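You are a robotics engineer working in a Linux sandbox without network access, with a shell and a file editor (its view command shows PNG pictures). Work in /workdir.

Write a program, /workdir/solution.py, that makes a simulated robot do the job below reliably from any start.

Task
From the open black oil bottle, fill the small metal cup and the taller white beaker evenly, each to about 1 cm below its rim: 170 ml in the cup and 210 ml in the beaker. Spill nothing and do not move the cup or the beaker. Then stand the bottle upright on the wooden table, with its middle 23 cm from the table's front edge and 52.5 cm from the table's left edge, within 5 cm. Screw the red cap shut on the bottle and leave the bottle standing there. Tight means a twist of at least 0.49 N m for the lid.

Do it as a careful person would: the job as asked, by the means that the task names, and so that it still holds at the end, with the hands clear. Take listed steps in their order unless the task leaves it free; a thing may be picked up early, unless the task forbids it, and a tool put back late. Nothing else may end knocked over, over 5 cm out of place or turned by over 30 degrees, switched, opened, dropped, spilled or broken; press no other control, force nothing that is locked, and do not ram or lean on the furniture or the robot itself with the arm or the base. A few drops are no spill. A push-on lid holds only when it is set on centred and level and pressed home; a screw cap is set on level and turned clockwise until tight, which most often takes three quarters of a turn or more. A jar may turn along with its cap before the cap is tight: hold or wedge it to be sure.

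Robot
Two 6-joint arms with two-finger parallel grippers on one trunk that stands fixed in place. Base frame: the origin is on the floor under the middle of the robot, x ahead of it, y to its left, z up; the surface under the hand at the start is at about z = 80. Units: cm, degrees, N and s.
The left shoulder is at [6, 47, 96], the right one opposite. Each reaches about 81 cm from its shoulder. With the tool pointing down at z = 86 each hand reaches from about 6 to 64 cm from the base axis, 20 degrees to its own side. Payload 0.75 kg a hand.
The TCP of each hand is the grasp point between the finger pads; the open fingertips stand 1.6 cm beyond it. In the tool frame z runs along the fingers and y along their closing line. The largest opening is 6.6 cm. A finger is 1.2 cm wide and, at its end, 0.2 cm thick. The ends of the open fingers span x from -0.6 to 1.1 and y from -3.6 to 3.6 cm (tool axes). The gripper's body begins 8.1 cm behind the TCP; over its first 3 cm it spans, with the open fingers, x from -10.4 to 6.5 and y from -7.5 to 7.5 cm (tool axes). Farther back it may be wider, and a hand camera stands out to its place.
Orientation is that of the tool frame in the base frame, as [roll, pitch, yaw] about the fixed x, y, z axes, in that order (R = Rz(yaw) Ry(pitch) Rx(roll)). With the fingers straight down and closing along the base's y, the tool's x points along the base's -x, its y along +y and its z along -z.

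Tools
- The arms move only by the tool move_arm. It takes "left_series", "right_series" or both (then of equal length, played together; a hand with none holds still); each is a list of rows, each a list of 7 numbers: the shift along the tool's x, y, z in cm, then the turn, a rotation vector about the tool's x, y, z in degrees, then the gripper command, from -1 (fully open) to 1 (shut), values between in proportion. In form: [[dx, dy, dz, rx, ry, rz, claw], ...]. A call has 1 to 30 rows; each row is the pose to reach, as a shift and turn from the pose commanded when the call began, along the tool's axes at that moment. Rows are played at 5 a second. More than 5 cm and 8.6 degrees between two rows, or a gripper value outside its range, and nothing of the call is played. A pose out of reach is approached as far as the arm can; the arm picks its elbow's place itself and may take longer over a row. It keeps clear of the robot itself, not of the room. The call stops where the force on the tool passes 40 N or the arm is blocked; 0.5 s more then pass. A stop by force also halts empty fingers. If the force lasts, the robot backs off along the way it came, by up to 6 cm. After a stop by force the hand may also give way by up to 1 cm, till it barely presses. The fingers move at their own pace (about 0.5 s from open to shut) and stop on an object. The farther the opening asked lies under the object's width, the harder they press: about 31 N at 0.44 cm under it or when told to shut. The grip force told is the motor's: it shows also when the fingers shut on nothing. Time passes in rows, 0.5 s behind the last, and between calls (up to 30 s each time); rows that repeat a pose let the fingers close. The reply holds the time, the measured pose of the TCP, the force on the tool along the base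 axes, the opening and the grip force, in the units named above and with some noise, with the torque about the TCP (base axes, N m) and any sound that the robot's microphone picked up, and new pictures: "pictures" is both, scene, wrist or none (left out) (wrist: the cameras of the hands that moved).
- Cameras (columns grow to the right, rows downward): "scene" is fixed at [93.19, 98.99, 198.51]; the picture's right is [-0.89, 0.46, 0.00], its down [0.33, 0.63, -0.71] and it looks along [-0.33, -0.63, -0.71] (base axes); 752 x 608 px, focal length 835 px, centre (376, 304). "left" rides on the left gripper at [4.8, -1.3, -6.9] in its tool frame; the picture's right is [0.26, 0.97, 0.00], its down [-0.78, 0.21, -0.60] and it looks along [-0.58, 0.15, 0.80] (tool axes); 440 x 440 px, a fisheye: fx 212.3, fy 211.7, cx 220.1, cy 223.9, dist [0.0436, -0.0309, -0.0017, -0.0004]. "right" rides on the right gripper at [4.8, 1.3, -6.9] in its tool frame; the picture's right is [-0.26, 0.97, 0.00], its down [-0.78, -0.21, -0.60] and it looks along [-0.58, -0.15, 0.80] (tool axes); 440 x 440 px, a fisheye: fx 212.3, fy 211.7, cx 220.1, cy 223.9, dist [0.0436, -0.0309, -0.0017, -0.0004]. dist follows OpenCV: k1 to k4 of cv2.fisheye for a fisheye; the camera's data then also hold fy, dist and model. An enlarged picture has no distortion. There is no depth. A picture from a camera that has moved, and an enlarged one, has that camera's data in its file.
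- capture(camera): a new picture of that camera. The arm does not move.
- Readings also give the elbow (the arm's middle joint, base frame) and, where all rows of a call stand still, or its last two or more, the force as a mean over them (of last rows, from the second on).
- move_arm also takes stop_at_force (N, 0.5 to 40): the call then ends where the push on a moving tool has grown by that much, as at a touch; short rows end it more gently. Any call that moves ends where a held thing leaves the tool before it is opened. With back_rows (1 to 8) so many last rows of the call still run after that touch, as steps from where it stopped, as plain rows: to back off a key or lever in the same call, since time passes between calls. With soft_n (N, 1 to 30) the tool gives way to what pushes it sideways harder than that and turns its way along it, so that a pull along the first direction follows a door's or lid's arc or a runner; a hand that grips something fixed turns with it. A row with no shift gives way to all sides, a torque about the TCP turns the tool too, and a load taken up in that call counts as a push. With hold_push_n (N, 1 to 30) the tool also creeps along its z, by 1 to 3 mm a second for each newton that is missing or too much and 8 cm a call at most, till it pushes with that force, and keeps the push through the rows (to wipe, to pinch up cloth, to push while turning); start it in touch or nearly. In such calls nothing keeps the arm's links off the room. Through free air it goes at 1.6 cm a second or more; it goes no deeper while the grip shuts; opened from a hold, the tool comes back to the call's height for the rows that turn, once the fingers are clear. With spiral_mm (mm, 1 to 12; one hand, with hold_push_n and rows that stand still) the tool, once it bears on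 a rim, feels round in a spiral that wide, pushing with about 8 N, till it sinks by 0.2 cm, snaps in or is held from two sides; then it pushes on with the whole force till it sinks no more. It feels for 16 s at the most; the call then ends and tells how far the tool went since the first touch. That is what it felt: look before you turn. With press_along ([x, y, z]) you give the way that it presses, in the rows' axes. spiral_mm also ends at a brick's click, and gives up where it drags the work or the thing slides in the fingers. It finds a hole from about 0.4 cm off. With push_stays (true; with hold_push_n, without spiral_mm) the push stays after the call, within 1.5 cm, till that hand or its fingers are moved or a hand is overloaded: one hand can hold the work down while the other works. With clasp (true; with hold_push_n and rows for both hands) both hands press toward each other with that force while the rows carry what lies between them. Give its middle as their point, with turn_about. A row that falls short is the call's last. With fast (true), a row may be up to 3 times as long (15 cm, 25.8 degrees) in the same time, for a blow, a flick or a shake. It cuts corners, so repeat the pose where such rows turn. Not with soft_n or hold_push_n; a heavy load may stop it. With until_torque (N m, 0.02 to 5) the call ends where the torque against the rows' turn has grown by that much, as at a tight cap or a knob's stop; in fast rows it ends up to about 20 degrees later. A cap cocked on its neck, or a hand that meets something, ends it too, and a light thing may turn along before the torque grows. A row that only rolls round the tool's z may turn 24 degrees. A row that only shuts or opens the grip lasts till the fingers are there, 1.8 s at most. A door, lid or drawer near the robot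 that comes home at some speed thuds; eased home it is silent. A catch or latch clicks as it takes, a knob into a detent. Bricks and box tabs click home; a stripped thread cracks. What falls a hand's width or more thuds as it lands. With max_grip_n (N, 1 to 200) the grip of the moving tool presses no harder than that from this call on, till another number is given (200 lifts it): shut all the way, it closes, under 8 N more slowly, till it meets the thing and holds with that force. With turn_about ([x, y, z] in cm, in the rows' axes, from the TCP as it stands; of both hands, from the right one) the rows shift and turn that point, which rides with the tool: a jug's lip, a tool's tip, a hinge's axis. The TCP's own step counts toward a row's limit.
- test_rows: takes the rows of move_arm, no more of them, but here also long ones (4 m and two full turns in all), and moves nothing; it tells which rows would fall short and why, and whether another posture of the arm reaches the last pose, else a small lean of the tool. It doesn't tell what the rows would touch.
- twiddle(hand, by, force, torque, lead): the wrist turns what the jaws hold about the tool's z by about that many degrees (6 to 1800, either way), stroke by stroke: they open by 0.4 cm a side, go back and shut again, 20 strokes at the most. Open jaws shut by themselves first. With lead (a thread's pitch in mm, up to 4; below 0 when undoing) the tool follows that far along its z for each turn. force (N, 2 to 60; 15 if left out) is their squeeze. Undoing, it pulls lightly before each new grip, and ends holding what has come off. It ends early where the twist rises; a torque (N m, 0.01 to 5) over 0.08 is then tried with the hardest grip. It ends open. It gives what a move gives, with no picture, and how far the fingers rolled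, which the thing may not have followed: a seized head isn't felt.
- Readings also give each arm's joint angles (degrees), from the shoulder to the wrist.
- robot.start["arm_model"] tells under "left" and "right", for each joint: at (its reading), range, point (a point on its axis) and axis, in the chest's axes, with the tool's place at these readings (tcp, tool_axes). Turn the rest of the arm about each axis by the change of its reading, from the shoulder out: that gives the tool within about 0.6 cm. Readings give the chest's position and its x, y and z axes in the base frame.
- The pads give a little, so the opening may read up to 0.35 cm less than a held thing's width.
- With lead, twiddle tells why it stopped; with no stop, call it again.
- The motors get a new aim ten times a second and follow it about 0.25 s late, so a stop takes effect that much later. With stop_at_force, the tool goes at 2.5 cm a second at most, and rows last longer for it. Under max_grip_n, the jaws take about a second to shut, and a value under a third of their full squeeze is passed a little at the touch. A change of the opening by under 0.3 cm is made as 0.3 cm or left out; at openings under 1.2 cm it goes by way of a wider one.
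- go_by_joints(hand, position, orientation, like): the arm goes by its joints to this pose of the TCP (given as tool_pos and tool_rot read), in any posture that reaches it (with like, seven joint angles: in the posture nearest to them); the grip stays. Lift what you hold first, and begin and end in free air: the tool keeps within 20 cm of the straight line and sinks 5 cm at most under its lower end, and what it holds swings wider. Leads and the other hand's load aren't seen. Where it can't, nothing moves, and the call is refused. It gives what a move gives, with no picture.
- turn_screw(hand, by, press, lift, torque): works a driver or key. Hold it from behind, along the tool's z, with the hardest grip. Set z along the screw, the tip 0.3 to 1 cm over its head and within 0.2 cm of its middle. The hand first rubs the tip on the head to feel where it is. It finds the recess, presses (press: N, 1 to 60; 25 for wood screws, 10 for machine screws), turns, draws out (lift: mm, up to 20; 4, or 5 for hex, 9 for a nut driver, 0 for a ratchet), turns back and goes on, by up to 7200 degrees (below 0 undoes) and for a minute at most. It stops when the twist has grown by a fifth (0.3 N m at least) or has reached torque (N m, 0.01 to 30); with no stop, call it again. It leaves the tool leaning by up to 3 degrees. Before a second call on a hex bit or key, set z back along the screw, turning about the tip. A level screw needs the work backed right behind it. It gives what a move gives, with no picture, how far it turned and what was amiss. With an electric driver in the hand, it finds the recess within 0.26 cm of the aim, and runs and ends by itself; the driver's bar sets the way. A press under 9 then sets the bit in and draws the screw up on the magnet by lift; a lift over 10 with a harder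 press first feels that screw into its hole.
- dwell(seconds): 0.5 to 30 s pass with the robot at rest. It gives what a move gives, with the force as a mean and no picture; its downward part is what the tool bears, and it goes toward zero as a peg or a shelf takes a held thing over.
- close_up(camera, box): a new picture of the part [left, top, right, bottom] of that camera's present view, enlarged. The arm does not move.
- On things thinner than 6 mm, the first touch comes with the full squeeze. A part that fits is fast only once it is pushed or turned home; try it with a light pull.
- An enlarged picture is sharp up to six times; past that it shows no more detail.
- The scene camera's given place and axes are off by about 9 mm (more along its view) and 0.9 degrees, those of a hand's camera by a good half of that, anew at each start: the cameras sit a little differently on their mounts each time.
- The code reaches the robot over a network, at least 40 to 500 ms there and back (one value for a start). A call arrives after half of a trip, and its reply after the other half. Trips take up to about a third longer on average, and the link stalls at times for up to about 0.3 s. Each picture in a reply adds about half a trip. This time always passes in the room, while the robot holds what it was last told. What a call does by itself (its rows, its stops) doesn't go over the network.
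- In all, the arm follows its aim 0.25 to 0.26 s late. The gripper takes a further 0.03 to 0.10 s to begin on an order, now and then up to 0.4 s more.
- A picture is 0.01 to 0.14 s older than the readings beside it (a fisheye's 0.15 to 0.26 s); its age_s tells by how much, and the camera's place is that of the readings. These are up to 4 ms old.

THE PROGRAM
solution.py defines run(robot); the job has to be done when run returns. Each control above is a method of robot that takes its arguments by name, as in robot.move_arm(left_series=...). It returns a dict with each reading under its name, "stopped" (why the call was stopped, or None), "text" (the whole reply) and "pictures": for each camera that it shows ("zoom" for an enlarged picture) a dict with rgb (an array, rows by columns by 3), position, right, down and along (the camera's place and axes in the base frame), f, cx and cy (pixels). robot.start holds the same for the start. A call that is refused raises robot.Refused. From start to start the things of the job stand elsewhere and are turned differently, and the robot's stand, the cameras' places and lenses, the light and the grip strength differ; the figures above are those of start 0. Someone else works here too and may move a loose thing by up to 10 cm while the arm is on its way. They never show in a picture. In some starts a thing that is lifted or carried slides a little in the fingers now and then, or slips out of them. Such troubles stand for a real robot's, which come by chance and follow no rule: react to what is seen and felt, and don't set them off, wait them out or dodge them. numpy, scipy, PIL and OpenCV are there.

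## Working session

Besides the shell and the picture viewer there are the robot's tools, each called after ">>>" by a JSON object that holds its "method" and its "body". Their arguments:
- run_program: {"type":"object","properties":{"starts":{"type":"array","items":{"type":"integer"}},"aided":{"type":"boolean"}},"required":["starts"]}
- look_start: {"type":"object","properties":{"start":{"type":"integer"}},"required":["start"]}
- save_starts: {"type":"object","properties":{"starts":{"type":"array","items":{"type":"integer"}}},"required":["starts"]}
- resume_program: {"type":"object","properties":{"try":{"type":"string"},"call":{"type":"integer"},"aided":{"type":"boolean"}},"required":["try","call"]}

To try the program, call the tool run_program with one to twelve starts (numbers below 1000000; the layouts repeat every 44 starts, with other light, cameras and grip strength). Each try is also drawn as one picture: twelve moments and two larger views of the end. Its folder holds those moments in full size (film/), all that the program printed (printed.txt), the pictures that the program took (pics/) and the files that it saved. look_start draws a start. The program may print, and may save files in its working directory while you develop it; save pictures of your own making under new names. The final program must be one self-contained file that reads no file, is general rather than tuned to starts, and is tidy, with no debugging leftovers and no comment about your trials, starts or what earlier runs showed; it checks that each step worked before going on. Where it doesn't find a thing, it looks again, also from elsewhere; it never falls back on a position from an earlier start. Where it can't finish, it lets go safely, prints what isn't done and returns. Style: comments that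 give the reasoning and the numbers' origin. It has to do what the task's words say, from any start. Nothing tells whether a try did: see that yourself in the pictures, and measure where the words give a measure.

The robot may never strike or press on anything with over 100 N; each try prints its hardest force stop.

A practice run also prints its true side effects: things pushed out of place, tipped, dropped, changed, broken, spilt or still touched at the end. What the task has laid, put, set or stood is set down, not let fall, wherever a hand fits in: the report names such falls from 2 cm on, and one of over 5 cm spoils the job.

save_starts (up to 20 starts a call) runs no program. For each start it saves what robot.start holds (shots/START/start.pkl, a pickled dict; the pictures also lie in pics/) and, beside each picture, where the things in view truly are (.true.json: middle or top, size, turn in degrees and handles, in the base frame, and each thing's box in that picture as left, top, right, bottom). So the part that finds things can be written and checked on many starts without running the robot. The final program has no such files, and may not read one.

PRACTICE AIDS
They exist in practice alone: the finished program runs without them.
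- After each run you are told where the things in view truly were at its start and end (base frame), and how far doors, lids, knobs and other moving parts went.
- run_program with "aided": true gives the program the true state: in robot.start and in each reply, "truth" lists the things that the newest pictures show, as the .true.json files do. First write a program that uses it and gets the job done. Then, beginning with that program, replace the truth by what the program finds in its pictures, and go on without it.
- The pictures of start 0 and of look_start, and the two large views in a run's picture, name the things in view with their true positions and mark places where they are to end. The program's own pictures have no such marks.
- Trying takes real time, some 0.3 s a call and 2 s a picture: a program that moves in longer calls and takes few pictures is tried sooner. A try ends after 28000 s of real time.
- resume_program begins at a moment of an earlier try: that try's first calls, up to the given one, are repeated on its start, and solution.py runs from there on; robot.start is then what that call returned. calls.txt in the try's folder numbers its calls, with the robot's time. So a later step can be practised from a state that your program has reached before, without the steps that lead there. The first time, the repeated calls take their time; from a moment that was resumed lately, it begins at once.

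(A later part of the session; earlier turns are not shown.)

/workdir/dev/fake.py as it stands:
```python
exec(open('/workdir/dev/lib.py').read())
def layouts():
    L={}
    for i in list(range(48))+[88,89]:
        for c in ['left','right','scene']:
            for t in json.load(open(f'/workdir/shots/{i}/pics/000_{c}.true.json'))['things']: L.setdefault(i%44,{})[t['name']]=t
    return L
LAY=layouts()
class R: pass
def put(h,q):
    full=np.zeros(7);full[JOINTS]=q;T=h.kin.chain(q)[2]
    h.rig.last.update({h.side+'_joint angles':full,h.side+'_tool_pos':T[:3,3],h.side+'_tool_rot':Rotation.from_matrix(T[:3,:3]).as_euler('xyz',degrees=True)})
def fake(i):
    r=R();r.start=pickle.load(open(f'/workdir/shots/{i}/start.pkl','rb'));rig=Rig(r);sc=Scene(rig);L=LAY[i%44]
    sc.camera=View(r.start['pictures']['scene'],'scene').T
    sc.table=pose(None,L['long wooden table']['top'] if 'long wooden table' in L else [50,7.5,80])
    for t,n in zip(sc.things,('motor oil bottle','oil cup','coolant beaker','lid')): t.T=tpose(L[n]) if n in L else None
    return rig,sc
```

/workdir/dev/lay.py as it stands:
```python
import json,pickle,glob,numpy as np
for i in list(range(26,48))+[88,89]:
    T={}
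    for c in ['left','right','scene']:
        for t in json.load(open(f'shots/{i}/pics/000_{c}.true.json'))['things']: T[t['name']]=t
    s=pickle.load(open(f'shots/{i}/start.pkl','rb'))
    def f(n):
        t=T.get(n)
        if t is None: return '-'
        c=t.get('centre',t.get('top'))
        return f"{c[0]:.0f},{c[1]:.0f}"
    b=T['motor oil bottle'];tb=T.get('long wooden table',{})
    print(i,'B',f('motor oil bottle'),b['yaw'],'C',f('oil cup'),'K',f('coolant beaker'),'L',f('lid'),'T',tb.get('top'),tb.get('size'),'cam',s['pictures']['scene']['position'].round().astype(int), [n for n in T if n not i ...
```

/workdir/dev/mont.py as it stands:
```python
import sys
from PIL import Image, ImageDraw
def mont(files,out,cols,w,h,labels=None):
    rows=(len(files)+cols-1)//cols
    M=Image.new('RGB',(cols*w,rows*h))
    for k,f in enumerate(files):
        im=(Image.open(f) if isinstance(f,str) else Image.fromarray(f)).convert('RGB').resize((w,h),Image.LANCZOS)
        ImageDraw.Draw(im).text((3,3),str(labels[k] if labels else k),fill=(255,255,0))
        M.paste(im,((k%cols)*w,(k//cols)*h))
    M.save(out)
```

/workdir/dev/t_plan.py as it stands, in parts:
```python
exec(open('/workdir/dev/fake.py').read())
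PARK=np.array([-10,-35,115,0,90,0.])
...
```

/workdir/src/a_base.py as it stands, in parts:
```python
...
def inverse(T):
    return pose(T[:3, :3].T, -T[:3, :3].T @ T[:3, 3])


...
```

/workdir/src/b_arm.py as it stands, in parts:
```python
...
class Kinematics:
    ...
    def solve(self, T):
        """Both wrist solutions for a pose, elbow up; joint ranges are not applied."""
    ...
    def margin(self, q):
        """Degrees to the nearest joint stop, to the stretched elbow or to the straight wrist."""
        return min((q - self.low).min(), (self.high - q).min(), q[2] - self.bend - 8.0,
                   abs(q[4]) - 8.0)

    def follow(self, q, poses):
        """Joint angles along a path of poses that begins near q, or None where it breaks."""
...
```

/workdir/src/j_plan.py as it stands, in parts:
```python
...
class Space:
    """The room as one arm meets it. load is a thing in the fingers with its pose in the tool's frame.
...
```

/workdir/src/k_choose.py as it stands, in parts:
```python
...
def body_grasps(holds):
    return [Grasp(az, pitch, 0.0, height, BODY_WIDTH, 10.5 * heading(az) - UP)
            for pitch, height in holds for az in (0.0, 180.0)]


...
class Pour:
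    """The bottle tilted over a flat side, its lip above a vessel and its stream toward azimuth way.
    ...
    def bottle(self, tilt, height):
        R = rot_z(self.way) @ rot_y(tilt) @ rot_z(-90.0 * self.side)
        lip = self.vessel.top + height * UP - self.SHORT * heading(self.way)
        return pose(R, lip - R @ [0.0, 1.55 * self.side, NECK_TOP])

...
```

```bash
cd /workdir && cat exp/lib7.py exp/e7.py exp/e11.py; cat dev/lib.py dev/last.py dev/pics.py; python3 dev/lay.py
```

```text
def side_grasp(B,flip,pitch,roll,height):
    R=tool_axes(flip,pitch,roll)
    return B@pose(R,np.array([0,0,height])-R@[0.3,0,1.0])
def pour_pose(lip,psi,tilt,side):
    R=rot_z(psi)@rot_y(tilt)@rot_z(-90*side)
    return pose(R,lip-R@[0,side*1.6,21.04])
def pour_path(sc,h,space,grasp,cup,psi,side,sign):
    out=[];z=cup.top[2]+3.0
    hb=placed(inverse(grasp),hand_balls(5.5)); balls=np.concatenate([hb,BOTTLE_BALLS])
    for tilt in range(105,-1,-5):
        for _ in range(30):
            B=pour_pose(np.r_[cup.place[:2],z],psi,tilt,side)
            g=space.gaps(placed(B,balls)).min()
            if g>1.95: break
            z+=max(0.2,2-g)
        s=[q for q in h.kin.solve(B@inverse(grasp)) if q[4]*sign>0]
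        if not s or h.kin.margin(s[0])<3 or (out and np.abs(s[0]-out[-1][2]).max()>25): return None
        out.append((tilt,z,s[0]))
    return out[::-1]
def go(sc,h,q,**kw):
    sp=Space(sc,h,load=(h.held,h.grasp) if h.held else None)
    t0=time.process_time();way=sp.route(h.joints,q); log('route',None if way is None else len(way),round(time.process_time()-t0,1))
    return h.drive(way,**kw)
def side_grasp(B,flip,pitch,roll,height):
    R=tool_axes(flip,pitch,roll)
    return B@pose(R,np.array([0,0,height])-R@[0.3,0,1.0])
def pour_pose(lip,psi,tilt,side):
    R=rot_z(psi)@rot_y(tilt)@rot_z(-90*side)
    return pose(R,lip-R@[0,side*1.6,21.04])
def pour_path(sc,h,space,grasp,cup,psi,side,sign):
    out=[];z=cup.top[2]+3.0
    hb=placed(inverse(grasp),hand_balls(5.5)); balls=np.concatenate([hb,BOTTLE_BALLS])
    for tilt in range(105,-1,-5):
        for _ in range(30):
            B=pour_pose(np.r_[cup.place[:2],z],psi,tilt,side)
            g=space.gaps(placed(B,balls)).min()
            if g>1.95: break
            z+=max(0.2,2-g)
        s=[q for q in h.kin.solve(B@inverse(grasp)) if q[4]*sign>0]
        if not s or h.kin.margin(s[0])<3 or (out and np.abs(s[0]-out[-1][2]).max()>25): return None
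        out.append((tilt,z,s[0]))
    return out[::-1]
def go(sc,h,q,**kw):
    sp=Space(sc,h,load=(h.held,h.grasp) if h.held else None)
    t0=time.process_time();way=sp.route(h.joints,q); log('route',None if way is None else len(way),round(time.process_time()-t0,1))
    return h.travel(way,**kw)
def run(robot):
    rig,sc=begin(robot); h=rig.right; l=rig.left
    go(sc,l,np.array([10,-20,90,0,100,0.]))
    best=[]
    for flip in(0,180):
        for roll in (0,180):
          for pitch in (10,):
            G=side_grasp(sc.bottle.T,flip,pitch,roll,11.0)
            for q in h.kin.solve(G):
                sp=Space(sc,h,places={t:t.T for t in sc.standing() if t is not sc.bottle})
                pre=h.kin.follow(q,line(G,shifted(G,-11*unit(G[:3,2]*[1,1,0])+[0,0,2])))
                if pre is None: continue
                m=min(h.kin.margin(x) for x in [q]+pre); r=min(sp.room(x) for x in [q]+pre)
                log(flip,roll,pitch,q.round(),round(m,1),round(r,1))
                if m>3 and r>1.5:
                    grasp=inverse(G)@sc.bottle.T
                    ok=[(max(abs(x[2][5]) for x in p)+10*p[15][1],psi,side,p) for psi in range(0,360,15) for side in(1,-1) for p in [pour_path(sc,h,sp,grasp,sc.cup,psi,side,q[4])] if p]
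                    log('   ',[(o[1],o[2],round(o[3][15][1],1)) for o in ok])
                    if ok: best.append((min(o[0] for o in ok),G,q,pre,min(ok,key=lambda o:o[0])))
    _,G,q,pre,(_,psi,side,path)=min(best,key=lambda b:b[0])
    rel=inverse(sc.bottle.T)@G
    go(sc,h,pre[-1]); st(rig,h,'pre')
    log(sc.fix(h),h.errors.round(2))
    v=sc.view(h); T,s=sc.fit(v,sc.bottle,sc.bottle.T,0.5,2.0); log('close',s.match,s.shown,(T-sc.bottle.T)[:3,3].round(2),azimuth(T[:3,0])-azimuth(sc.bottle.T[:3,0]))
    G=T@rel
    h.settle(shifted(G,-8.5*unit(G[:3,2]*[1,1,0]))); v=sc.view(h)
    h.move(G,speed=5); st(rig,h,'in','bottle'); v=sc.view(h)
    h.grip(1,rows=4); st(rig,h,'shut','bottle'); log(h.reading('grasp_force'))
    h.held=sc.bottle; h.grasp=inverse(h.pose)@T; h.load=0.6
    r=rig.call('dwell',seconds=1); log(r['text'][:600])
    h.move(shifted(h.pose,[0,0,4]),speed=4); v=sc.view(); st(rig,h,'up','bottle')
    h.move(shifted(h.pose,[0,0,9]),speed=8); v=sc.view(); st(rig,h,'up','bottle')
    go(sc,h,path[0][2]); v=sc.view(); st(rig,h,'over','bottle'); log(psi,side,[(p[0],round(p[1],1)) for p in path])
    h.drive([p[2] for p in path[1:16]],spin=15)
    tl=np.array([p[0] for p in path]);Q=np.array([p[2] for p in path])
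    at=lambda t:np.array([np.interp(t,tl,c) for c in Q.T])
    box=cube(sc.cup.place+[0,0,8],[4,4,5]); v=sc.view()
    for t in np.arange(78,98.1,1.0):
        h.drive([at(t)],spin=5); z=rig.zoom(v,box,0.0); st(rig,h,f'tilt {t}','bottle'); log('     ',truth(rig,'cup'))
    h.drive([at(t) for t in np.arange(96,40,-2)],spin=20); z=rig.zoom(v,box,0.0); v=sc.view(); st(rig,h,'back','bottle')
    log(rig.last['truth'])
def tell(rig,l,tag):
    r=rig.last; rig.zoom(V,cube(NECK,[3,3,3]),0.0); b=truth(rig,'bottle'); c=truth(rig,'lid')
    extra=[x for x in r.get('mtext','').split('\n') if not x.startswith(('left_','right_','time','chest','left joints'))]
    log(tag,'tcp',l.pose[:3,3].round(2),'az',round(azimuth(l.pose[:3,2])),'F',l.reading('wrist_force'),'M',l.reading('torque'),'Mr',rig.right.reading('torque')[2],'op',l.opening,'lid',c['centre'],c['yaw'],c.get('tilt'),'b',b['centre'],b['yaw'],b['tilt'],extra)
_c2=Rig.call
def _v(self,name,**a):
    r=_c2(self,name,**a)
    if name in('move_arm','twiddle'): self.last['mtext']=r['text']
    return r
Rig.call=_v
def run(robot):
    global V,NECK
    rig,sc,_=restore(robot); h=rig.right; l=rig.left
    V=sc.view(); NECK=sc.bottle.place+[0,0,22]
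    T=shifted(l.pose,[-0.2,0.1,0]); l.touching=True
    for z in (1.5,2.5,3.0,3.5,4.0,4.5,5.0):
        l.move(shifted(T,[0,0,-z]),speed=2); tell(rig,l,f'down {z}')
    T=shifted(T,[0,0,-5.0]); axis=(T@l.grasp)[:3,3]
    save(sc,'on',T=T)
    for stroke in range(4):
        for a in range(30,91,30):
            s=l.drive(l.kin.follow(l.joints,[turned(T,[0,0,-b],axis) for b in range(a-28,a+1,2)]),spin=20,until_torque=0.8); tell(rig,l,f'turn {stroke} {a} {s}')
            if s: return
        l.grip(-0.7,rows=2); tell(rig,l,'open')
        T[2,3]=l.pose[2,3]
        l.drive(l.kin.follow(l.joints,[turned(T,[0,0,-b],axis) for b in range(88,-1,-2)])); l.grip(1,rows=3); tell(rig,l,'regrip')
        T[2,3]-=0.3
import glob,pickle,json,sys,time
exec(''.join(open(f).read() for f in sorted(glob.glob('/workdir/src/[a-y]_*.py'))))
from PIL import Image
sys.path.insert(0,'/workdir/dev')
from mont import mont
np.set_printoptions(suppress=True,precision=2,linewidth=200)
def load_view(path,camera=None):
    d=json.load(open(path[:-4]+'.json'));d['rgb']=np.array(Image.open(path).convert('RGB'))
    return View(d,camera or path[:-4].split('_')[-1])
def tpose(t):
    c=t['centre'];return pose(rot_z(t['yaw']),[c[0],c[1],80.0])
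def bright(v,g=0.7): return np.ascontiguousarray((255*(v.rgb/255.)**g).astype(np.uint8))
def draw(im,v,shape,T,col=(0,255,0),r=1):
    p,_=shape.outline(apply(inverse(T),v.T[:3,3]),150)
    for u in v.project(apply(T,p)): cv2.circle(im,tuple(np.int32(u*16)),r*16,col,-1,cv2.LINE_AA,4)
    return im
import glob,sys
sys.path.insert(0,'/workdir/dev')
from mont import *
import numpy as np
# last.py n cols size [rundir]
d=sys.argv[4] if len(sys.argv)>4 else sorted(glob.glob('/workdir/runs/*'))[-1]
f=sorted(glob.glob(d+'/pics/*.png'))[-int(sys.argv[1]):]
def sq(a):
    h,w=a.shape[:2]
    return np.pad(a,(((w-h)//2,(w-h)//2),(0,0),(0,0))) if w>h else a
mont([sq((255*(np.array(Image.open(x).convert('RGB'))/255.)**0.7).astype(np.uint8)) for x in f],'/workdir/m.png',int(sys.argv[2]),int(sys.argv[3]),int(sys.argv[3]),[x.split('/')[-1][:-4] for x in f]);print(d)
import sys,glob
sys.path.insert(0,'/workdir/dev')
from mont import *
import numpy as np
# usage: pics.py rundir pattern cols size [first last step]
f=sorted(glob.glob(f'{sys.argv[1]}/pics/{sys.argv[2]}.png'))
if len(sys.argv)>5: f=f[int(sys.argv[5]):int(sys.argv[6]):int(sys.argv[7]) if len(sys.argv)>7 else 1]
ims=[]
for x in f:
    a=np.array(Image.open(x).convert('RGB'));h,w=a.shape[:2]
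    if w>h: a=np.pad(a,(((w-h)//2,(w-h)//2),(0,0),(0,0)))
    ims.append((255*(a/255.)**0.7).astype(np.uint8))
s=int(sys.argv[4]);mont(ims,'/workdir/m.png',int(sys.argv[3]),s,s,[x.split('/')[-1][:-4] for x in f]);print(len(f))
26 B 49,10 -100.0 C 62,-15 K 30,-13 L 29,13 T None None cam [ -2  65 195] [] [24.24, 66.7, 112.3] [27.9, -7.92, 112.88]
27 B 67,10 -131.0 C 69,-6 K 55,-19 L 47,18 T [50.0, 7.5, 80.0] [99.0, 54.0] cam [ 29 -73 218] [] [31.3, 16.73, 112.91] [26.84, -11.09, 114.99]
28 B 31,7 155.0 C 56,3 K 52,-8 L 34,22 T [55.0, 22.5, 80.0] [99.0, 54.0] cam [ 87 -94 180] [] [30.81, 17.66, 116.22] [28.05, -7.32, 112.89]
29 B 37,-1 61.0 C 56,-16 K 28,-16 L 23,8 T [50.0, -2.5, 80.0] [99.0, 54.0] cam [ 87  93 203] [] [28.47, 5.72, 112.81] [30.09, -18.71, 113.02]
30 B 26,-18 -3.0 C 66,-23 K 38,-29 L - T [50.0, -12.5, 80.0] [99.0, 54.0] cam [ 44  78 178] [] [30.02, 46.99, 116.5] [33.47, -41.28, 116.82]
31 B 37,-13 -12.0 C 66,-16 K 39,-24 L 34,10 T [55.0, 7.5, 80.0] [99.0, 54.0] cam [ 85  75 180] [] [28.03, 7.52, 112.85] [28.97, -20.41, 113.05]
32 B 45,-8 36.0 C 73,-12 K 65,-25 L 44,8 T [50.0, -2.5, 80.0] [99.0, 54.0] cam [ 84  73 217] [] [27.33, 9.81, 112.89] [30.13, -18.69, 112.99]
33 B 28,-6 18.0 C 56,-18 K 41,-18 L 29,12 T [50.0, 7.5, 80.0] [99.0, 54.0] cam [ 86  84 168] [] [28.13, 7.2, 112.79] [28.77, -20.73, 113.03]
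34 B 50,-5 99.0 C 47,-23 K 31,-29 L 29,7 T [50.0, 2.5, 80.0] [99.0, 54.0] cam [ 79 -86 156] [] [27.87, 8.18, 112.89] [31.02, -17.07, 115.03]
35 B 39,13 -71.0 C 45,-11 K 36,-22 L 23,18 T [50.0, 7.5, 80.0] [99.0, 54.0] cam [ 77 -57 185] [] [30.84, 17.5, 113.0] [28.46, -5.59, 112.85]
36 B 45,1 -72.0 C 63,-11 K 35,-26 L 29,6 T [50.0, 7.5, 80.0] [99.0, 54.0] cam [ 67  90 171] [] [27.54, 9.35, 112.83] [26.66, -11.37, 112.92]
37 B 51,4 -122.0 C 64,-0 K 50,-21 L 44,18 T [50.0, 7.5, 80.0] [99.0, 54.0] cam [ 46  74 186] [] [26.3, 12.37, 112.91] [26.72, -11.37, 112.98]
38 B 29,5 -171.0 C 51,-18 K 32,-14 L 24,13 T [50.0, 2.5, 80.0] [99.0, 54.0] cam [ 74  83 172] [] [26.78, 11.16, 112.94] [27.07, -10.52, 112.85]
39 B 51,-6 68.0 C 72,-16 K 62,-12 L 41,8 T [50.0, -2.5, 80.0] [99.0, 54.0] cam [ 56 -87 168] [] [26.98, 10.71, 112.88] [30.49, -18.05, 116.4]
40 B 34,-15 87.0 C 56,-16 K 44,-42 L 29,-1 T [50.0, 7.5, 80.0] [99.0, 54.0] cam [ 46  84 177] [] [39.67, 46.99, 112.64] [28.04, -21.66, 113.04]
41 B 47,2 119.0 C 63,-11 K 34,-8 L 29,10 T [50.0, 7.5, 80.0] [99.0, 54.0] cam [ 75  90 168] [] [26.03, 12.9, 112.96] [25.75, -13.38, 112.93]
42 B 24,-11 137.0 C 52,-21 K 41,-21 L 29,4 T [50.0, 2.5, 80.0] [99.0, 54.0] cam [102 131 221] [] [30.07, 47.03, 115.78] [30.99, -28.15, 113.04]
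43 B 60,3 -166.0 C 72,-12 K 40,-12 L 42,13 T [50.0, 2.5, 80.0] [99.0, 54.0] cam [ 96  78 160] [] [31.3, 16.73, 112.93] [26.24, -12.4, 115.7]
44 B 37,1 4.0 C 53,-17 K 30,-23 L 23,13 T [50.0, 2.5, 80.0] [99.0, 54.0] cam [ 96  98 198] [] [28.06, 7.47, 112.89] [30.65, -17.73, 112.96]
45 B 55,6 -128.0 C 68,-28 K 42,-17 L 41,8 T [50.0, -2.5, 80.0] [99.0, 54.0] cam [ -7  81 170] [] [26.78, 64.05, 112.59] [26.36, -12.01, 112.97]
46 B 63,9 -137.0 C 70,-10 K 44,-18 L 45,8 T [50.0, -2.5, 80.0] [99.0, 54.0] cam [ 13 -56 192] [] [25.47, 65.48, 112.35] [27.61, -8.89, 112.89]
47 B 27,4 -151.0 C 46,-8 K 32,-13 L 29,20 T [50.0, 17.5, 80.0] [99.0, 54.0] cam [ 84  95 168] [] [29.01, 20.34, 112.96] [28.44, -5.5, 112.83]
88 B 37,1 4.0 C 53,-17 K 30,-23 L 23,13 T [50.0, 2.5, 80.0] [99.0, 54.0] cam [ 76 104 202] [] [27.22, 10.14, 112.91] [25.92, -12.92, 112.93]
89 B 55,6 -128.0 C 68,-28 K 42,-17 L 41,8 T [50.0, -2.5, 80.0] [99.0, 54.0] cam [ 27  80 168] [] [26.48, 11.94, 112.97] [26.62, -11.54, 112.93]
```

View /workdir/start0/pics/000_scene.png

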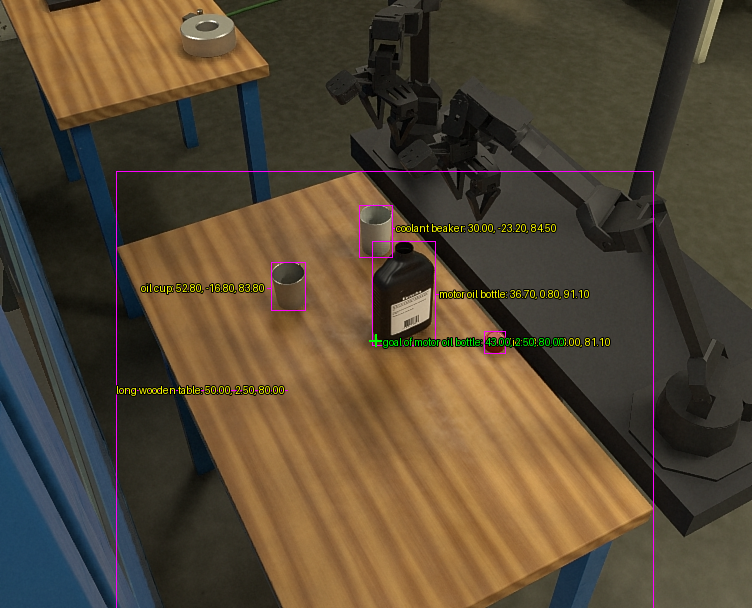

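```bash
cd /workdir && python3 dev/lay.py | head -26; (python3 dev/t_plan.py 'range(0,22)' > /tmp/p1.txt & python3 dev/t_plan.py 'range(22,44)' > /tmp/p2.txt; wait); cat /tmp/p1.txt /tmp/p2.txt
```

```text
26 B 49,10 -100.0 C 62,-15 K 30,-13 L 29,13 T None None cam [ -2  65 195] [] [24.24, 66.7, 112.3] [27.9, -7.92, 112.88]
27 B 67,10 -131.0 C 69,-6 K 55,-19 L 47,18 T [50.0, 7.5, 80.0] [99.0, 54.0] cam [ 29 -73 218] [] [31.3, 16.73, 112.91] [26.84, -11.09, 114.99]
28 B 31,7 155.0 C 56,3 K 52,-8 L 34,22 T [55.0, 22.5, 80.0] [99.0, 54.0] cam [ 87 -94 180] [] [30.81, 17.66, 116.22] [28.05, -7.32, 112.89]
29 B 37,-1 61.0 C 56,-16 K 28,-16 L 23,8 T [50.0, -2.5, 80.0] [99.0, 54.0] cam [ 87  93 203] [] [28.47, 5.72, 112.81] [30.09, -18.71, 113.02]
30 B 26,-18 -3.0 C 66,-23 K 38,-29 L - T [50.0, -12.5, 80.0] [99.0, 54.0] cam [ 44  78 178] [] [30.02, 46.99, 116.5] [33.47, -41.28, 116.82]
31 B 37,-13 -12.0 C 66,-16 K 39,-24 L 34,10 T [55.0, 7.5, 80.0] [99.0, 54.0] cam [ 85  75 180] [] [28.03, 7.52, 112.85] [28.97, -20.41, 113.05]
32 B 45,-8 36.0 C 73,-12 K 65,-25 L 44,8 T [50.0, -2.5, 80.0] [99.0, 54.0] cam [ 84  73 217] [] [27.33, 9.81, 112.89] [30.13, -18.69, 112.99]
33 B 28,-6 18.0 C 56,-18 K 41,-18 L 29,12 T [50.0, 7.5, 80.0] [99.0, 54.0] cam [ 86  84 168] [] [28.13, 7.2, 112.79] [28.77, -20.73, 113.03]
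34 B 50,-5 99.0 C 47,-23 K 31,-29 L 29,7 T [50.0, 2.5, 80.0] [99.0, 54.0] cam [ 79 -86 156] [] [27.87, 8.18, 112.89] [31.02, -17.07, 115.03]
35 B 39,13 -71.0 C 45,-11 K 36,-22 L 23,18 T [50.0, 7.5, 80.0] [99.0, 54.0] cam [ 77 -57 185] [] [30.84, 17.5, 113.0] [28.46, -5.59, 112.85]
36 B 45,1 -72.0 C 63,-11 K 35,-26 L 29,6 T [50.0, 7.5, 80.0] [99.0, 54.0] cam [ 67  90 171] [] [27.54, 9.35, 112.83] [26.66, -11.37, 112.92]
37 B 51,4 -122.0 C 64,-0 K 50,-21 L 44,18 T [50.0, 7.5, 80.0] [99.0, 54.0] cam [ 46  74 186] [] [26.3, 12.37, 112.91] [26.72, -11.37, 112.98]
38 B 29,5 -171.0 C 51,-18 K 32,-14 L 24,13 T [50.0, 2.5, 80.0] [99.0, 54.0] cam [ 74  83 172] [] [26.78, 11.16, 112.94] [27.07, -10.52, 112.85]
39 B 51,-6 68.0 C 72,-16 K 62,-12 L 41,8 T [50.0, -2.5, 80.0] [99.0, 54.0] cam [ 56 -87 168] [] [26.98, 10.71, 112.88] [30.49, -18.05, 116.4]
40 B 34,-15 87.0 C 56,-16 K 44,-42 L 29,-1 T [50.0, 7.5, 80.0] [99.0, 54.0] cam [ 46  84 177] [] [39.67, 46.99, 112.64] [28.04, -21.66, 113.04]
41 B 47,2 119.0 C 63,-11 K 34,-8 L 29,10 T [50.0, 7.5, 80.0] [99.0, 54.0] cam [ 75  90 168] [] [26.03, 12.9, 112.96] [25.75, -13.38, 112.93]
42 B 24,-11 137.0 C 52,-21 K 41,-21 L 29,4 T [50.0, 2.5, 80.0] [99.0, 54.0] cam [102 131 221] [] [30.07, 47.03, 115.78] [30.99, -28.15, 113.04]
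43 B 60,3 -166.0 C 72,-12 K 40,-12 L 42,13 T [50.0, 2.5, 80.0] [99.0, 54.0] cam [ 96  78 160] [] [31.3, 16.73, 112.93] [26.24, -12.4, 115.7]
44 B 37,1 4.0 C 53,-17 K 30,-23 L 23,13 T [50.0, 2.5, 80.0] [99.0, 54.0] cam [ 96  98 198] [] [28.06, 7.47, 112.89] [30.65, -17.73, 112.96]
45 B 55,6 -128.0 C 68,-28 K 42,-17 L 41,8 T [50.0, -2.5, 80.0] [99.0, 54.0] cam [ -7  81 170] [] [26.78, 64.05, 112.59] [26.36, -12.01, 112.97]
46 B 63,9 -137.0 C 70,-10 K 44,-18 L 45,8 T [50.0, -2.5, 80.0] [99.0, 54.0] cam [ 13 -56 192] [] [25.47, 65.48, 112.35] [27.61, -8.89, 112.89]
47 B 27,4 -151.0 C 46,-8 K 32,-13 L 29,20 T [50.0, 17.5, 80.0] [99.0, 54.0] cam [ 84  95 168] [] [29.01, 20.34, 112.96] [28.44, -5.5, 112.83]
88 B 37,1 4.0 C 53,-17 K 30,-23 L 23,13 T [50.0, 2.5, 80.0] [99.0, 54.0] cam [ 76 104 202] [] [27.22, 10.14, 112.91] [25.92, -12.92, 112.93]
89 B 55,6 -128.0 C 68,-28 K 42,-17 L 41,8 T [50.0, -2.5, 80.0] [99.0, 54.0] cam [ 27  80 168] [] [26.48, 11.94, 112.97] [26.62, -11.54, 112.93]
 0 direct 0.90 p20 [0.0] | n18 k0 see1.00 h2.5 m22 r11 | n21 k0 see1.00 h2.5 m18 r23 [1.0] | g2.80 k0 off0.0 r21 e0.90 p45.0 span67.5 [0.3]
 1 move 1.49 r w3.3 5cm 38d [0.7] | n17 k0 see1.00 h2.5 m23 r13 | n29 k0 see1.00 h2.5 m15 r15 [1.3] | g1.00 k0 off0.0 r5 e0.00 pNone span0 [1.5]
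 2 move 1.39 l w3.3 11cm 26d [0.3] | n8 k0 see0.73 h2.5 m13 r13 | n28 k0 see0.80 h2.5 m22 r21 [0.8] | g2.30 k0 off3.0 r8 e0.80 p45.0 span60.0 [3.2]
 3 direct 0.86 p20 [0.0] | n6 k0 see1.00 h2.5 m29 r24 | n28 k0 see1.00 h2.5 m17 r14 [0.9] | g2.76 k0 off1.5 r28 e1.00 p55.0 span75.0 [2.1]
 4 move 1.40 l w5.75 11cm 65d [0.3] | n2 k0 see0.00 h5.7 m13 r14 | n25 k0 see0.67 h2.5 m27 r12 [0.7] | g2.50 k0 off3.0 r19 e0.90 p35.0 span67.5 [3.0]
 5 move 1.59 l w5.75 5cm 48d [0.4] | n18 k0 see1.00 h2.5 m31 r8 | n24 k0 see0.93 h2.5 m24 r13 [1.2] | g2.50 k0 off3.0 r16 e0.90 p35.0 span67.5 [9.4]
 6 direct 0.81 p0 [0.0] | n16 k0 see1.00 h2.5 m16 r11 | n30 k0 see0.83 h3.7 m22 r19 [1.5] | g3.00 k0 off0.0 r19 e1.00 p55.0 span105.0 [0.3]
 7 direct 0.35 p20 [0.0] | n5 k0 see0.93 h2.5 m9 r38 | n27 k0 see0.83 h2.5 m30 r14 [1.1] | g2.60 k0 off0.0 r14 e0.80 p55.0 span60.0 [0.7]
 8 move 1.68 r w3.3 0cm 20d [0.6] | n18 k0 see0.73 h2.5 m23 r13 | n26 k0 see0.80 h2.5 m20 r14 [2.1] | g3.00 k0 off0.0 r16 e1.00 p55.0 span82.5 [0.1]
 9 direct 0.70 p20 [0.0] | n19 k0 see0.73 h2.5 m21 r9 | n26 k0 see1.00 h2.5 m20 r13 [1.0] | g3.00 k0 off0.0 r15 e1.00 p55.0 span90.0 [0.1]
10 move 1.57 l w5.75 7cm 51d [0.4] | n9 k0 see0.80 h2.5 m16 r10 | n32 k0 see0.73 h2.5 m30 r11 [0.9] | g3.00 k0 off0.0 r21 e1.00 p55.0 span75.0 [0.1]
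11 direct 0.88 p20 [0.0] | n9 k0 see0.87 h2.5 m18 r41 | n28 k0 see0.93 h2.5 m23 r13 [1.1] | g2.70 k0 off3.0 r24 e1.00 p55.0 span82.5 [2.8]
12 direct 0.87 p20 [0.0] | n26 k0 see0.80 h2.5 m25 r19 | n17 k0 see0.73 h2.5 m21 r16 [0.9] | g2.60 k0 off0.0 r23 e0.80 p45.0 span60.0 [0.1]
13 move 1.39 l w5.75 7cm 8d [0.6] | n23 k0 see1.00 h2.5 m18 r24 | n19 k0 see0.93 h2.5 m26 r20 [1.0] | g3.00 k0 off0.0 r24 e1.00 p55.0 span75.0 [0.2]
14 direct 0.74 p0 [0.0] | n9 k0 see0.80 h2.5 m17 r9 | n31 k0 see0.80 h2.5 m18 r14 [0.7] | g3.00 k0 off0.0 r19 e1.00 p55.0 span105.0 [0.2]
15 move 1.30 l w5.75 10cm 69d [0.6] | n17 k0 see0.73 h2.5 m16 r27 | n24 k0 see0.80 h2.5 m18 r17 [0.8] | g2.60 k0 off1.5 r17 e1.00 p55.0 span82.5 [1.3]
16 move 1.23 r w3.3 10cm 49d [1.3] | n18 k0 see0.83 h2.5 m19 r15 | n27 k0 see0.80 h3.4 m18 r11 [1.0] | g3.00 k0 off0.0 r19 e1.00 p55.0 span82.5 [0.1]
17 direct 0.87 p20 [0.0] | n12 k0 see1.00 h2.5 m29 r28 | n26 k0 see1.00 h2.5 m18 r17 [1.1] | g3.00 k0 off0.0 r23 e1.00 p55.0 span82.5 [0.2]
18 direct 0.90 p20 [0.0] | n20 k0 see1.00 h2.5 m35 r11 | n20 k0 see0.83 h2.5 m26 r12 [1.1] | g2.45 k0 off1.5 r22 e0.80 p35.0 span60.0 [1.8]
19 direct 0.81 p20 [0.0] | n10 k0 see0.60 h2.5 m22 r36 | n28 k0 see0.80 h2.5 m16 r12 [1.0] | g3.00 k0 off0.0 r24 e1.00 p55.0 span82.5 [0.1]
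20 move 1.44 l w3.3 7cm 15d [0.4] | n1 k0 see0.00 h2.5 m8 r15 | n27 k0 see1.00 h2.5 m21 r18 [0.7] | g2.45 k0 off1.5 r16 e0.80 p45.0 span60.0 [1.3]
21 move 1.28 l w5.75 5cm 66d [0.7] | n20 k0 see0.73 h2.5 m19 r13 | n26 k0 see0.80 h2.5 m31 r10 [0.9] | g2.69 k0 off1.5 r14 e1.00 p55.0 span82.5 [1.2]
22 move 1.54 l w5.75 10cm 18d [0.4] | n10 k0 see0.60 h2.5 m15 r18 | n27 k0 see0.80 h2.5 m18 r16 [1.0] | g3.00 k0 off0.0 r19 e1.00 p55.0 span82.5 [0.1]
23 direct 0.90 p20 [0.0] | n17 k0 see1.00 h4.5 m18 r13 | n24 k0 see1.00 h2.5 m24 r6 [1.0] | g2.65 k0 off1.5 r21 e0.90 p55.0 span67.5 [1.7]
24 direct 0.91 p20 [0.0] | n21 k0 see0.73 h2.5 m24 r12 | n26 k0 see0.67 h2.5 m29 r19 [1.1] | g2.60 k0 off0.0 r26 e0.80 p45.0 span60.0 [0.3]
25 direct 0.88 p20 [0.0] | n15 k0 see1.00 h2.5 m23 r30 | n28 k0 see1.00 h2.5 m24 r18 [1.0] | g2.80 k0 off0.0 r23 e0.90 p35.0 span67.5 [0.3]
26 direct 0.82 p20 [0.0] | n20 k0 see0.83 h2.5 m22 r15 | n28 k0 see0.93 h2.5 m15 r18 [0.9] | g3.00 k0 off0.0 r21 e1.00 p55.0 span82.5 [0.2]
27 move 1.33 l w3.3 18cm 4d [0.4] | n2 k0 see0.83 h5.2 m6 r12 | n30 k0 see0.73 h2.5 m37 r17 [0.6] | g3.00 k0 off0.0 r10 e1.00 p55.0 span75.0 [0.2]
28 move 1.65 l w5.75 7cm 24d [0.2] | n1 k0 see1.00 h3.9 m7 r34 | n25 k0 see1.00 h2.7 m19 r14 [0.6] | NO STAND [0.1]
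29 move 1.69 l w5.75 0cm 55d [0.3] | n25 k0 see0.93 h2.5 m23 r10 | n28 k0 see1.00 h2.5 m17 r13 [1.1] | g3.00 k0 off0.0 r13 e1.00 p45.0 span82.5 [0.4]
30 direct 0.71 p20 [0.0] | n18 k0 see1.00 h2.5 m23 r25 | n26 k0 see1.00 h2.5 m20 r15 [1.0] | g1.00 k0 off0.0 r8 e0.00 pNone span0 [1.0]
31 direct 0.90 p20 [0.0] | n17 k0 see1.00 h2.5 m15 r16 | n28 k0 see1.00 h2.5 m17 r16 [1.1] | g2.80 k0 off0.0 r24 e0.90 p35.0 span67.5 [0.3]
32 direct 0.84 p10 [0.0] | n4 k0 see0.53 h5.0 m14 r29 | n23 k0 see0.80 h2.5 m18 r11 [0.7] | g3.00 k0 off0.0 r12 e1.00 p45.0 span105.0 [0.2]
33 direct 0.88 p20 [0.0] | n5 k0 see1.00 h2.5 m27 r29 | n29 k0 see1.00 h2.5 m20 r13 [0.9] | g3.00 k0 off0.0 r24 e1.00 p55.0 span97.5 [0.2]
34 direct 0.87 p20 [0.0] | n10 k0 see1.00 h2.5 m23 r30 | n14 k0 see0.83 h2.5 m19 r30 [0.9] | g3.00 k0 off0.0 r23 e1.00 p55.0 span75.0 [0.2]
35 direct 0.58 p20 [0.0] | n7 k0 see0.80 h2.5 m21 r28 | n28 k0 see0.93 h2.5 m21 r15 [1.0] | g1.65 k0 off1.5 r14 e0.40 p55.0 span30.0 [2.4]
36 direct 0.88 p20 [0.0] | n16 k0 see0.93 h2.5 m15 r7 | n26 k0 see1.00 h2.5 m15 r18 [1.0] | g3.00 k0 off0.0 r17 e1.00 p55.0 span82.5 [0.1]
37 direct 0.70 p10 [0.0] | n7 k0 see0.93 h3.7 m14 r19 | n32 k0 see1.00 h2.5 m19 r14 [0.7] | g3.00 k0 off0.0 r9 e1.00 p65.0 span105.0 [0.2]
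38 direct 0.90 p20 [0.0] | n12 k0 see1.00 h2.5 m27 r30 | n29 k0 see1.00 h2.5 m16 r12 [0.9] | g3.00 k0 off0.0 r18 e1.00 p55.0 span75.0 [0.1]
39 direct 0.86 p20 [0.0] | NO POUR | n19 k0 see0.67 h2.5 m25 r7 [0.5] | g3.00 k0 off0.0 r7 e1.00 p45.0 span82.5 [0.2]
40 direct 0.86 p20 [0.0] | n25 k0 see0.93 h2.5 m22 r17 | n27 k0 see1.00 h2.5 m16 r15 [1.1] | g3.00 k0 off0.0 r27 e1.00 p55.0 span82.5 [0.1]
41 move 1.81 l w5.75 5cm 12d [0.2] | n17 k0 see1.00 h2.5 m16 r7 | n28 k0 see1.00 h2.5 m18 r11 [0.7] | g3.00 k0 off0.0 r12 e1.00 p55.0 span82.5 [0.1]
42 move 1.42 l w5.75 10cm 35d [0.7] | n6 k0 see1.00 h2.5 m31 r27 | n27 k0 see0.93 h2.5 m18 r11 [0.8] | g3.00 k0 off0.0 r21 e1.00 p55.0 span90.0 [0.2]
43 direct 0.52 p20 [0.0] | n7 k0 see1.00 h2.5 m10 r13 | n26 k0 see1.00 h2.5 m22 r17 [0.8] | g1.80 k0 off0.0 r10 e0.40 p35.0 span30.0 [2.0]<sys>:0: UserWarning: Gimbal lock detected. Setting third angle to zero since it is not possible to uniquely determine all angles.
```

```bash
cd /workdir && cat > dev/t_dbg.py <<'EOF'
exec(open('/workdir/dev/fake.py').read())
PARK=np.array([-10,-35,115,0,90,0.])
i=int(sys.argv[1]);rig,sc=fake(i);put(rig.left,PARK);h=rig.right
print(h.kin.upper,h.kin.fore,h.kin.hand,h.kin.bend,h.kin.low,h.kin.high,[(t.name,None if t.T is None else t.place) for t in sc.things],sc.camera[:3,3])
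h.held=sc.bottle
for hold in BODY_HOLDS:
    gr=body_grasps([hold])[0];grasp=inverse(gr.tool)
    space=Space(sc,h,BODY_WIDTH,(sc.bottle,grasp),{sc.bottle:None})
    for way in range(0,360,15):
        for side in (1,-1):
            t=Pour(sc.cup,way,side)
            if not h.kin.solve(t.bottle(90,3)@inverse(grasp)): continue
            poses=t.poses(space)
            for q in h.kin.solve(poses[18]):
                up=h.kin.follow(q,poses[18:]) ; dn=h.kin.follow(q,poses[18::-1])
                print(hold,way,side,'drop %.1f'%t.heights[17],'q90',q.round(),'m %.0f'%h.kin.margin(q),'up',None if not up else (round(min(map(h.kin.margin,up))),round(min(map(space.room,up)),1)),'dn',None if not dn else (round(min(map(h.kin.margin,dn))),round(min(map(space.room,dn)),1)))
EOF
python3 dev/t_dbg.py 39 2>&1 | grep -v "m -"
```

```text
30.582068275379935 29.99745822565638 19.971364500203784 11.22697070817283 [-175. -104.    2. -175. -105. -175.] [175.  70. 178. 175. 126. 175.] [('bottle', array([50.9, -5.5, 80. ])), ('cup', array([ 72.3, -16.2,  80. ])), ('beaker', array([ 62.3, -12.5,  80. ])), ('cap', array([40.8,  8. , 80. ]))] [ 55.94 -86.54 168.47]
(10.0, 11.0) 0 -1 drop 6.4 q90 [ 10.  68.  36.  90.  90. -14.] m 2 up (-7, np.float64(1.8)) dn None
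(10.0, 11.0) 0 -1 drop 6.4 q90 [ 10.  68.  36. -90. -90. 166.] m 2 up (-25, np.float64(1.8)) dn None
(10.0, 11.0) 60 1 drop 8.9 q90 [ 38.  56.  56. -95.  78.  22.] m 14 up (11, np.float64(1.7)) dn None
(10.0, 11.0) 60 1 drop 8.9 q90 [  38.   56.   56.   85.  -78. -158.] m 14 up (-10, np.float64(1.7)) dn None
(10.0, 11.0) 75 1 drop 5.0 q90 [  33.   52.   70. -109.   63.   37.] m 18 up (18, np.float64(1.7)) dn (17, np.float64(1.7))
(10.0, 11.0) 75 1 drop 5.0 q90 [  33.   52.   70.   71.  -63. -143.] m 18 up (3, np.float64(1.7)) dn (17, np.float64(1.7))
(10.0, 11.0) 90 1 drop 4.6 q90 [  26.   49.   76. -128.   49.   50.] m 21 up (21, np.float64(1.7)) dn (19, np.float64(1.9))
(10.0, 11.0) 90 1 drop 4.6 q90 [  26.   49.   76.   52.  -49. -130.] m 21 up (18, np.float64(1.7)) dn (19, np.float64(1.9))
(10.0, 11.0) 105 1 drop 2.5 q90 [  20.   53.   74. -156.   39.   71.] m 17 up (17, np.float64(1.9)) dn (5, np.float64(2.0))
(10.0, 11.0) 105 1 drop 2.5 q90 [  20.   53.   74.   24.  -39. -109.] m 17 up (17, np.float64(1.9)) dn (5, np.float64(2.0))
(10.0, 11.0) 270 -1 drop 10.0 q90 [  40.   69.   26.  -99.   31. -169.] m 1 up (1, np.float64(1.7)) dn (-98, np.float64(1.7))
(10.0, 11.0) 270 -1 drop 10.0 q90 [ 40.  69.  26.  81. -31.  11.] m 1 up (1, np.float64(1.7)) dn (0, np.float64(1.7))
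(10.0, 11.0) 285 -1 drop 10.2 q90 [  37.   53.   59. -150.   24. -118.] m 16 up (16, np.float64(1.7)) dn (-83, np.float64(1.7))
(10.0, 11.0) 285 -1 drop 10.2 q90 [ 37.  53.  59.  30. -24.  62.] m 16 up (16, np.float64(1.7)) dn (7, np.float64(1.7))
(10.0, 11.0) 300 -1 drop 10.2 q90 [ 32.  46.  72. 163.  29. -75.] m 12 up (11, np.float64(1.7)) dn (-1, np.float64(1.7))
(10.0, 11.0) 300 -1 drop 10.2 q90 [ 32.  46.  72. -17. -29. 105.] m 21 up (21, np.float64(1.7)) dn (-1, np.float64(1.7))
(10.0, 11.0) 315 -1 drop 9.3 q90 [ 25.  45.  76. 132.  42. -51.] m 25 up (24, np.float64(1.7)) dn (17, np.float64(1.7))
(10.0, 11.0) 315 -1 drop 9.3 q90 [ 25.  45.  76. -48. -42. 129.] m 25 up (23, np.float64(1.7)) dn (17, np.float64(1.7))
(10.0, 11.0) 330 -1 drop 8.7 q90 [ 19.  47.  73. 112.  57. -37.] m 23 up (20, np.float64(1.7)) dn (22, np.float64(1.7))
(10.0, 11.0) 330 -1 drop 8.7 q90 [ 19.  47.  73. -68. -57. 143.] m 23 up (9, np.float64(1.7)) dn (22, np.float64(1.7))
(10.0, 11.0) 345 -1 drop 7.5 q90 [ 14.  54.  62.  98.  73. -27.] m 16 up (12, np.float64(1.7)) dn None
(10.0, 11.0) 345 -1 drop 7.5 q90 [ 14.  54.  62. -82. -73. 153.] m 16 up (-3, np.float64(1.7)) dn None
(0.0, 12.5) 0 -1 drop 6.2 q90 [ 10.  61.  51.  94.  81. -22.] m 9 up (6, np.float64(1.7)) dn None
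(0.0, 12.5) 0 -1 drop 6.2 q90 [ 10.  61.  51. -86. -81. 158.] m 9 up (-14, np.float64(1.7)) dn None
(0.0, 12.5) 45 1 drop 10.1 q90 [ 41.  62.  40. -91.  86.  12.] m 8 up (0, np.float64(1.7)) dn None
(0.0, 12.5) 45 1 drop 10.1 q90 [  41.   62.   40.   89.  -86. -168.] m 7 up (-26, np.float64(1.7)) dn None
(0.0, 12.5) 60 1 drop 8.6 q90 [  37.   52.   65. -101.   70.   29.] m 18 up (16, np.float64(1.7)) dn None
(0.0, 12.5) 60 1 drop 8.6 q90 [  37.   52.   65.   79.  -70. -151.] m 18 up (-6, np.float64(1.7)) dn None
(0.0, 12.5) 75 1 drop 5.1 q90 [  31.   49.   77. -119.   56.   45.] m 21 up (21, np.float64(1.7)) dn (18, np.float64(1.7))
(0.0, 12.5) 75 1 drop 5.1 q90 [  31.   49.   77.   61.  -56. -135.] m 21 up (8, np.float64(1.7)) dn (18, np.float64(1.7))
(0.0, 12.5) 90 1 drop 4.0 q90 [  24.   48.   80. -144.   44.   62.] m 22 up (22, np.float64(1.7)) dn (19, np.float64(1.8))
(0.0, 12.5) 90 1 drop 4.0 q90 [  24.   48.   80.   36.  -44. -118.] m 22 up (22, np.float64(1.7)) dn (19, np.float64(1.8))
(0.0, 12.5) 105 1 drop 2.5 q90 [ 18.  52.  75.   4. -38. -94.] m 18 up (18, np.float64(2.3)) dn (15, np.float64(2.0))
(0.0, 12.5) 285 -1 drop 10.2 q90 [  39.   54.   56. -128.   31. -138.] m 16 up (16, np.float64(1.7)) dn (-48, np.float64(1.7))
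(0.0, 12.5) 285 -1 drop 10.2 q90 [ 39.  54.  56.  52. -31.  42.] m 16 up (16, np.float64(1.7)) dn (15, np.float64(1.7))
(0.0, 12.5) 300 -1 drop 10.3 q90 [  34.   46.   73. -171.   29.  -98.] m 4 up (0, np.float64(1.7)) dn (-19, np.float64(1.7))
(0.0, 12.5) 300 -1 drop 10.3 q90 [ 34.  46.  73.   9. -29.  82.] m 21 up (20, np.float64(1.7)) dn (11, np.float64(1.7))
(0.0, 12.5) 315 -1 drop 9.1 q90 [ 28.  43.  80. 150.  37. -65.] m 25 up (25, np.float64(1.7)) dn (21, np.float64(1.7))
(0.0, 12.5) 315 -1 drop 9.1 q90 [ 28.  43.  80. -30. -37. 115.] m 27 up (26, np.float64(1.7)) dn (21, np.float64(1.7))
(0.0, 12.5) 330 -1 drop 8.6 q90 [ 21.  44.  79. 124.  50. -46.] m 26 up (24, np.float64(1.7)) dn (22, np.float64(1.7))
(0.0, 12.5) 330 -1 drop 8.6 q90 [ 21.  44.  79. -56. -50. 134.] m 26 up (14, np.float64(1.7)) dn (22, np.float64(1.7))
(0.0, 12.5) 345 -1 drop 7.4 q90 [ 14.  50.  70. 106.  65. -34.] m 20 up (17, np.float64(1.7)) dn (-1, np.float64(1.7))
(0.0, 12.5) 345 -1 drop 7.4 q90 [ 14.  50.  70. -74. -65. 146.] m 20 up (1, np.float64(1.7)) dn (-1, np.float64(1.7))
(20.0, 12.5) 75 1 drop 8.9 q90 [ 35.  58.  50. -97.  71.  20.] m 12 up (9, np.float64(1.7)) dn (9, np.float64(1.7))
(20.0, 12.5) 75 1 drop 8.9 q90 [  35.   58.   50.   83.  -71. -160.] m 12 up (-7, np.float64(1.7)) dn (9, np.float64(1.7))
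(20.0, 12.5) 90 1 drop 6.3 q90 [  31.   53.   64. -110.   56.   34.] m 17 up (16, np.float64(1.7)) dn (16, np.float64(2.2))
(20.0, 12.5) 90 1 drop 6.3 q90 [  31.   53.   64.   70.  -56. -146.] m 17 up (8, np.float64(1.7)) dn (16, np.float64(2.2))
(20.0, 12.5) 105 1 drop 6.4 q90 [  25.   51.   68. -130.   41.   48.] m 19 up (19, np.float64(1.8)) dn (9, np.float64(2.9))
(20.0, 12.5) 105 1 drop 6.4 q90 [  25.   51.   68.   50.  -41. -132.] m 19 up (19, np.float64(1.8)) dn (9, np.float64(2.9))
(20.0, 12.5) 270 -1 drop 10.0 q90 [  36.   59.   46. -133.   22. -135.] m 11 up (11, np.float64(1.7)) dn (-129, np.float64(1.7))
(20.0, 12.5) 270 -1 drop 10.0 q90 [ 36.  59.  46.  47. -22.  45.] m 11 up (11, np.float64(1.7)) dn (10, np.float64(1.7))
(20.0, 12.5) 285 -1 drop 10.1 q90 [ 32.  51.  62. 171.  23. -82.] m 4 up (0, np.float64(1.7)) dn None
(20.0, 12.5) 285 -1 drop 10.1 q90 [ 32.  51.  62.  -9. -23.  98.] m 15 up (15, np.float64(1.7)) dn None
(20.0, 12.5) 300 -1 drop 10.1 q90 [ 26.  48.  68. 135.  34. -50.] m 22 up (20, np.float64(1.7)) dn (7, np.float64(1.7))
(20.0, 12.5) 300 -1 drop 10.1 q90 [ 26.  48.  68. -45. -34. 130.] m 22 up (20, np.float64(1.7)) dn (7, np.float64(1.7))
(20.0, 12.5) 315 -1 drop 9.0 q90 [ 21.  50.  66. 114.  50. -35.] m 20 up (18, np.float64(1.7)) dn (20, np.float64(1.8))
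(20.0, 12.5) 315 -1 drop 9.0 q90 [ 21.  50.  66. -66. -50. 145.] m 20 up (12, np.float64(1.7)) dn (20, np.float64(1.8))
(20.0, 12.5) 330 -1 drop 8.4 q90 [ 16.  56.  56. 100.  66. -24.] m 14 up (10, np.float64(1.7)) dn (14, np.float64(1.7))
(20.0, 12.5) 330 -1 drop 8.4 q90 [ 16.  56.  56. -80. -66. 156.] m 14 up (-1, np.float64(1.7)) dn (14, np.float64(1.7))
(20.0, 12.5) 345 -1 drop 7.3 q90 [ 12.  69.  31.  91.  83. -11.] m 1 up (-9, np.float64(1.7)) dn None
(20.0, 12.5) 345 -1 drop 7.3 q90 [ 12.  69.  31. -89. -83. 169.] m 1 up (-22, np.float64(1.7)) dn None
```

```bash
cd /workdir && cat exp/e13.py; ls runs/; python3 dev/pics.py runs/012_start0 '*zoom' 4 400 -24 100 2
```

```text
def tell(rig,l,tag):
    r=rig.last; rig.zoom(V,cube(NECK,[3,3,3]),0.0); b=truth(rig,'bottle'); c=truth(rig,'lid')
    extra=[x for x in r.get('mtext','').split('\n') if not x.startswith(('left_','right_','time','chest','left joints'))]
    log(tag,'tcp',l.pose[:3,3].round(2),'az',round(azimuth(l.pose[:3,2])),'Fr',rig.right.reading('wrist_force'),'op',l.opening,'lid',c['centre'],c['yaw'],c.get('tilt'),'b',b['centre'],b['yaw'],b['tilt'],extra)
_c2=Rig.call
def _v(self,name,**a):
    r=_c2(self,name,**a)
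    if name in('move_arm','twiddle'): self.last['mtext']=r['text']
    return r
Rig.call=_v
def run(robot):
    global V,NECK
    rig,sc,_=restore(robot); h=rig.right; l=rig.left
    V=sc.view(); NECK=sc.bottle.place+[0,0,22]
    T=shifted(l.pose,[-0.2,0.17,-1.8]); c=(T@l.grasp)[:3,3]
    for d in ([0.3,0],[0,0.35],[-0.45,0],[0,-0.45],[0.5,0.4],[-0.5,0.5]):
        U=shifted(T,[*d,0]); l.touching=False; l.bias*=0
        l.jump(l.kin.follow(l.joints,line(l.pose,shifted(U,[0,0,1.5])))[-1])
        l.move(U,speed=3); l.settle(U); tell(rig,l,f'== {d}'); l.touching=True
        l.move(shifted(U,[0,0,-1.6]),speed=1.5); tell(rig,l,'   down')
        t0=rig.last['time']
        l.play([l.commanded]*5,hold_push_n=8,spiral_mm=7,press_along=[float(x) for x in l.commanded[:3,:3].T@[0,0,-1]]); tell(rig,l,f'   spiral {rig.last["time"]-t0:.1f}')
        l.commanded=l.order(l.joints)
        l.move(shifted(l.pose,[0,0,4]),speed=3); tell(rig,l,'   up')
004_start0
005_start1
005_start10
005_start2
005_start23
005_start3
005_start33
005_start34
005_start4
005_start41
005_start6
005_start7
005_start9
006_start39
007_start39
008_start2
008_start20
008_start39
009_start15
009_start23
009_start41
010_start0
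010_start40
010_start45
010_start6
011_start0
012_start0
013_start0
014_start0
015_start0
016_start0
017_start0
018_start0
019_start0
020_start0
12
```

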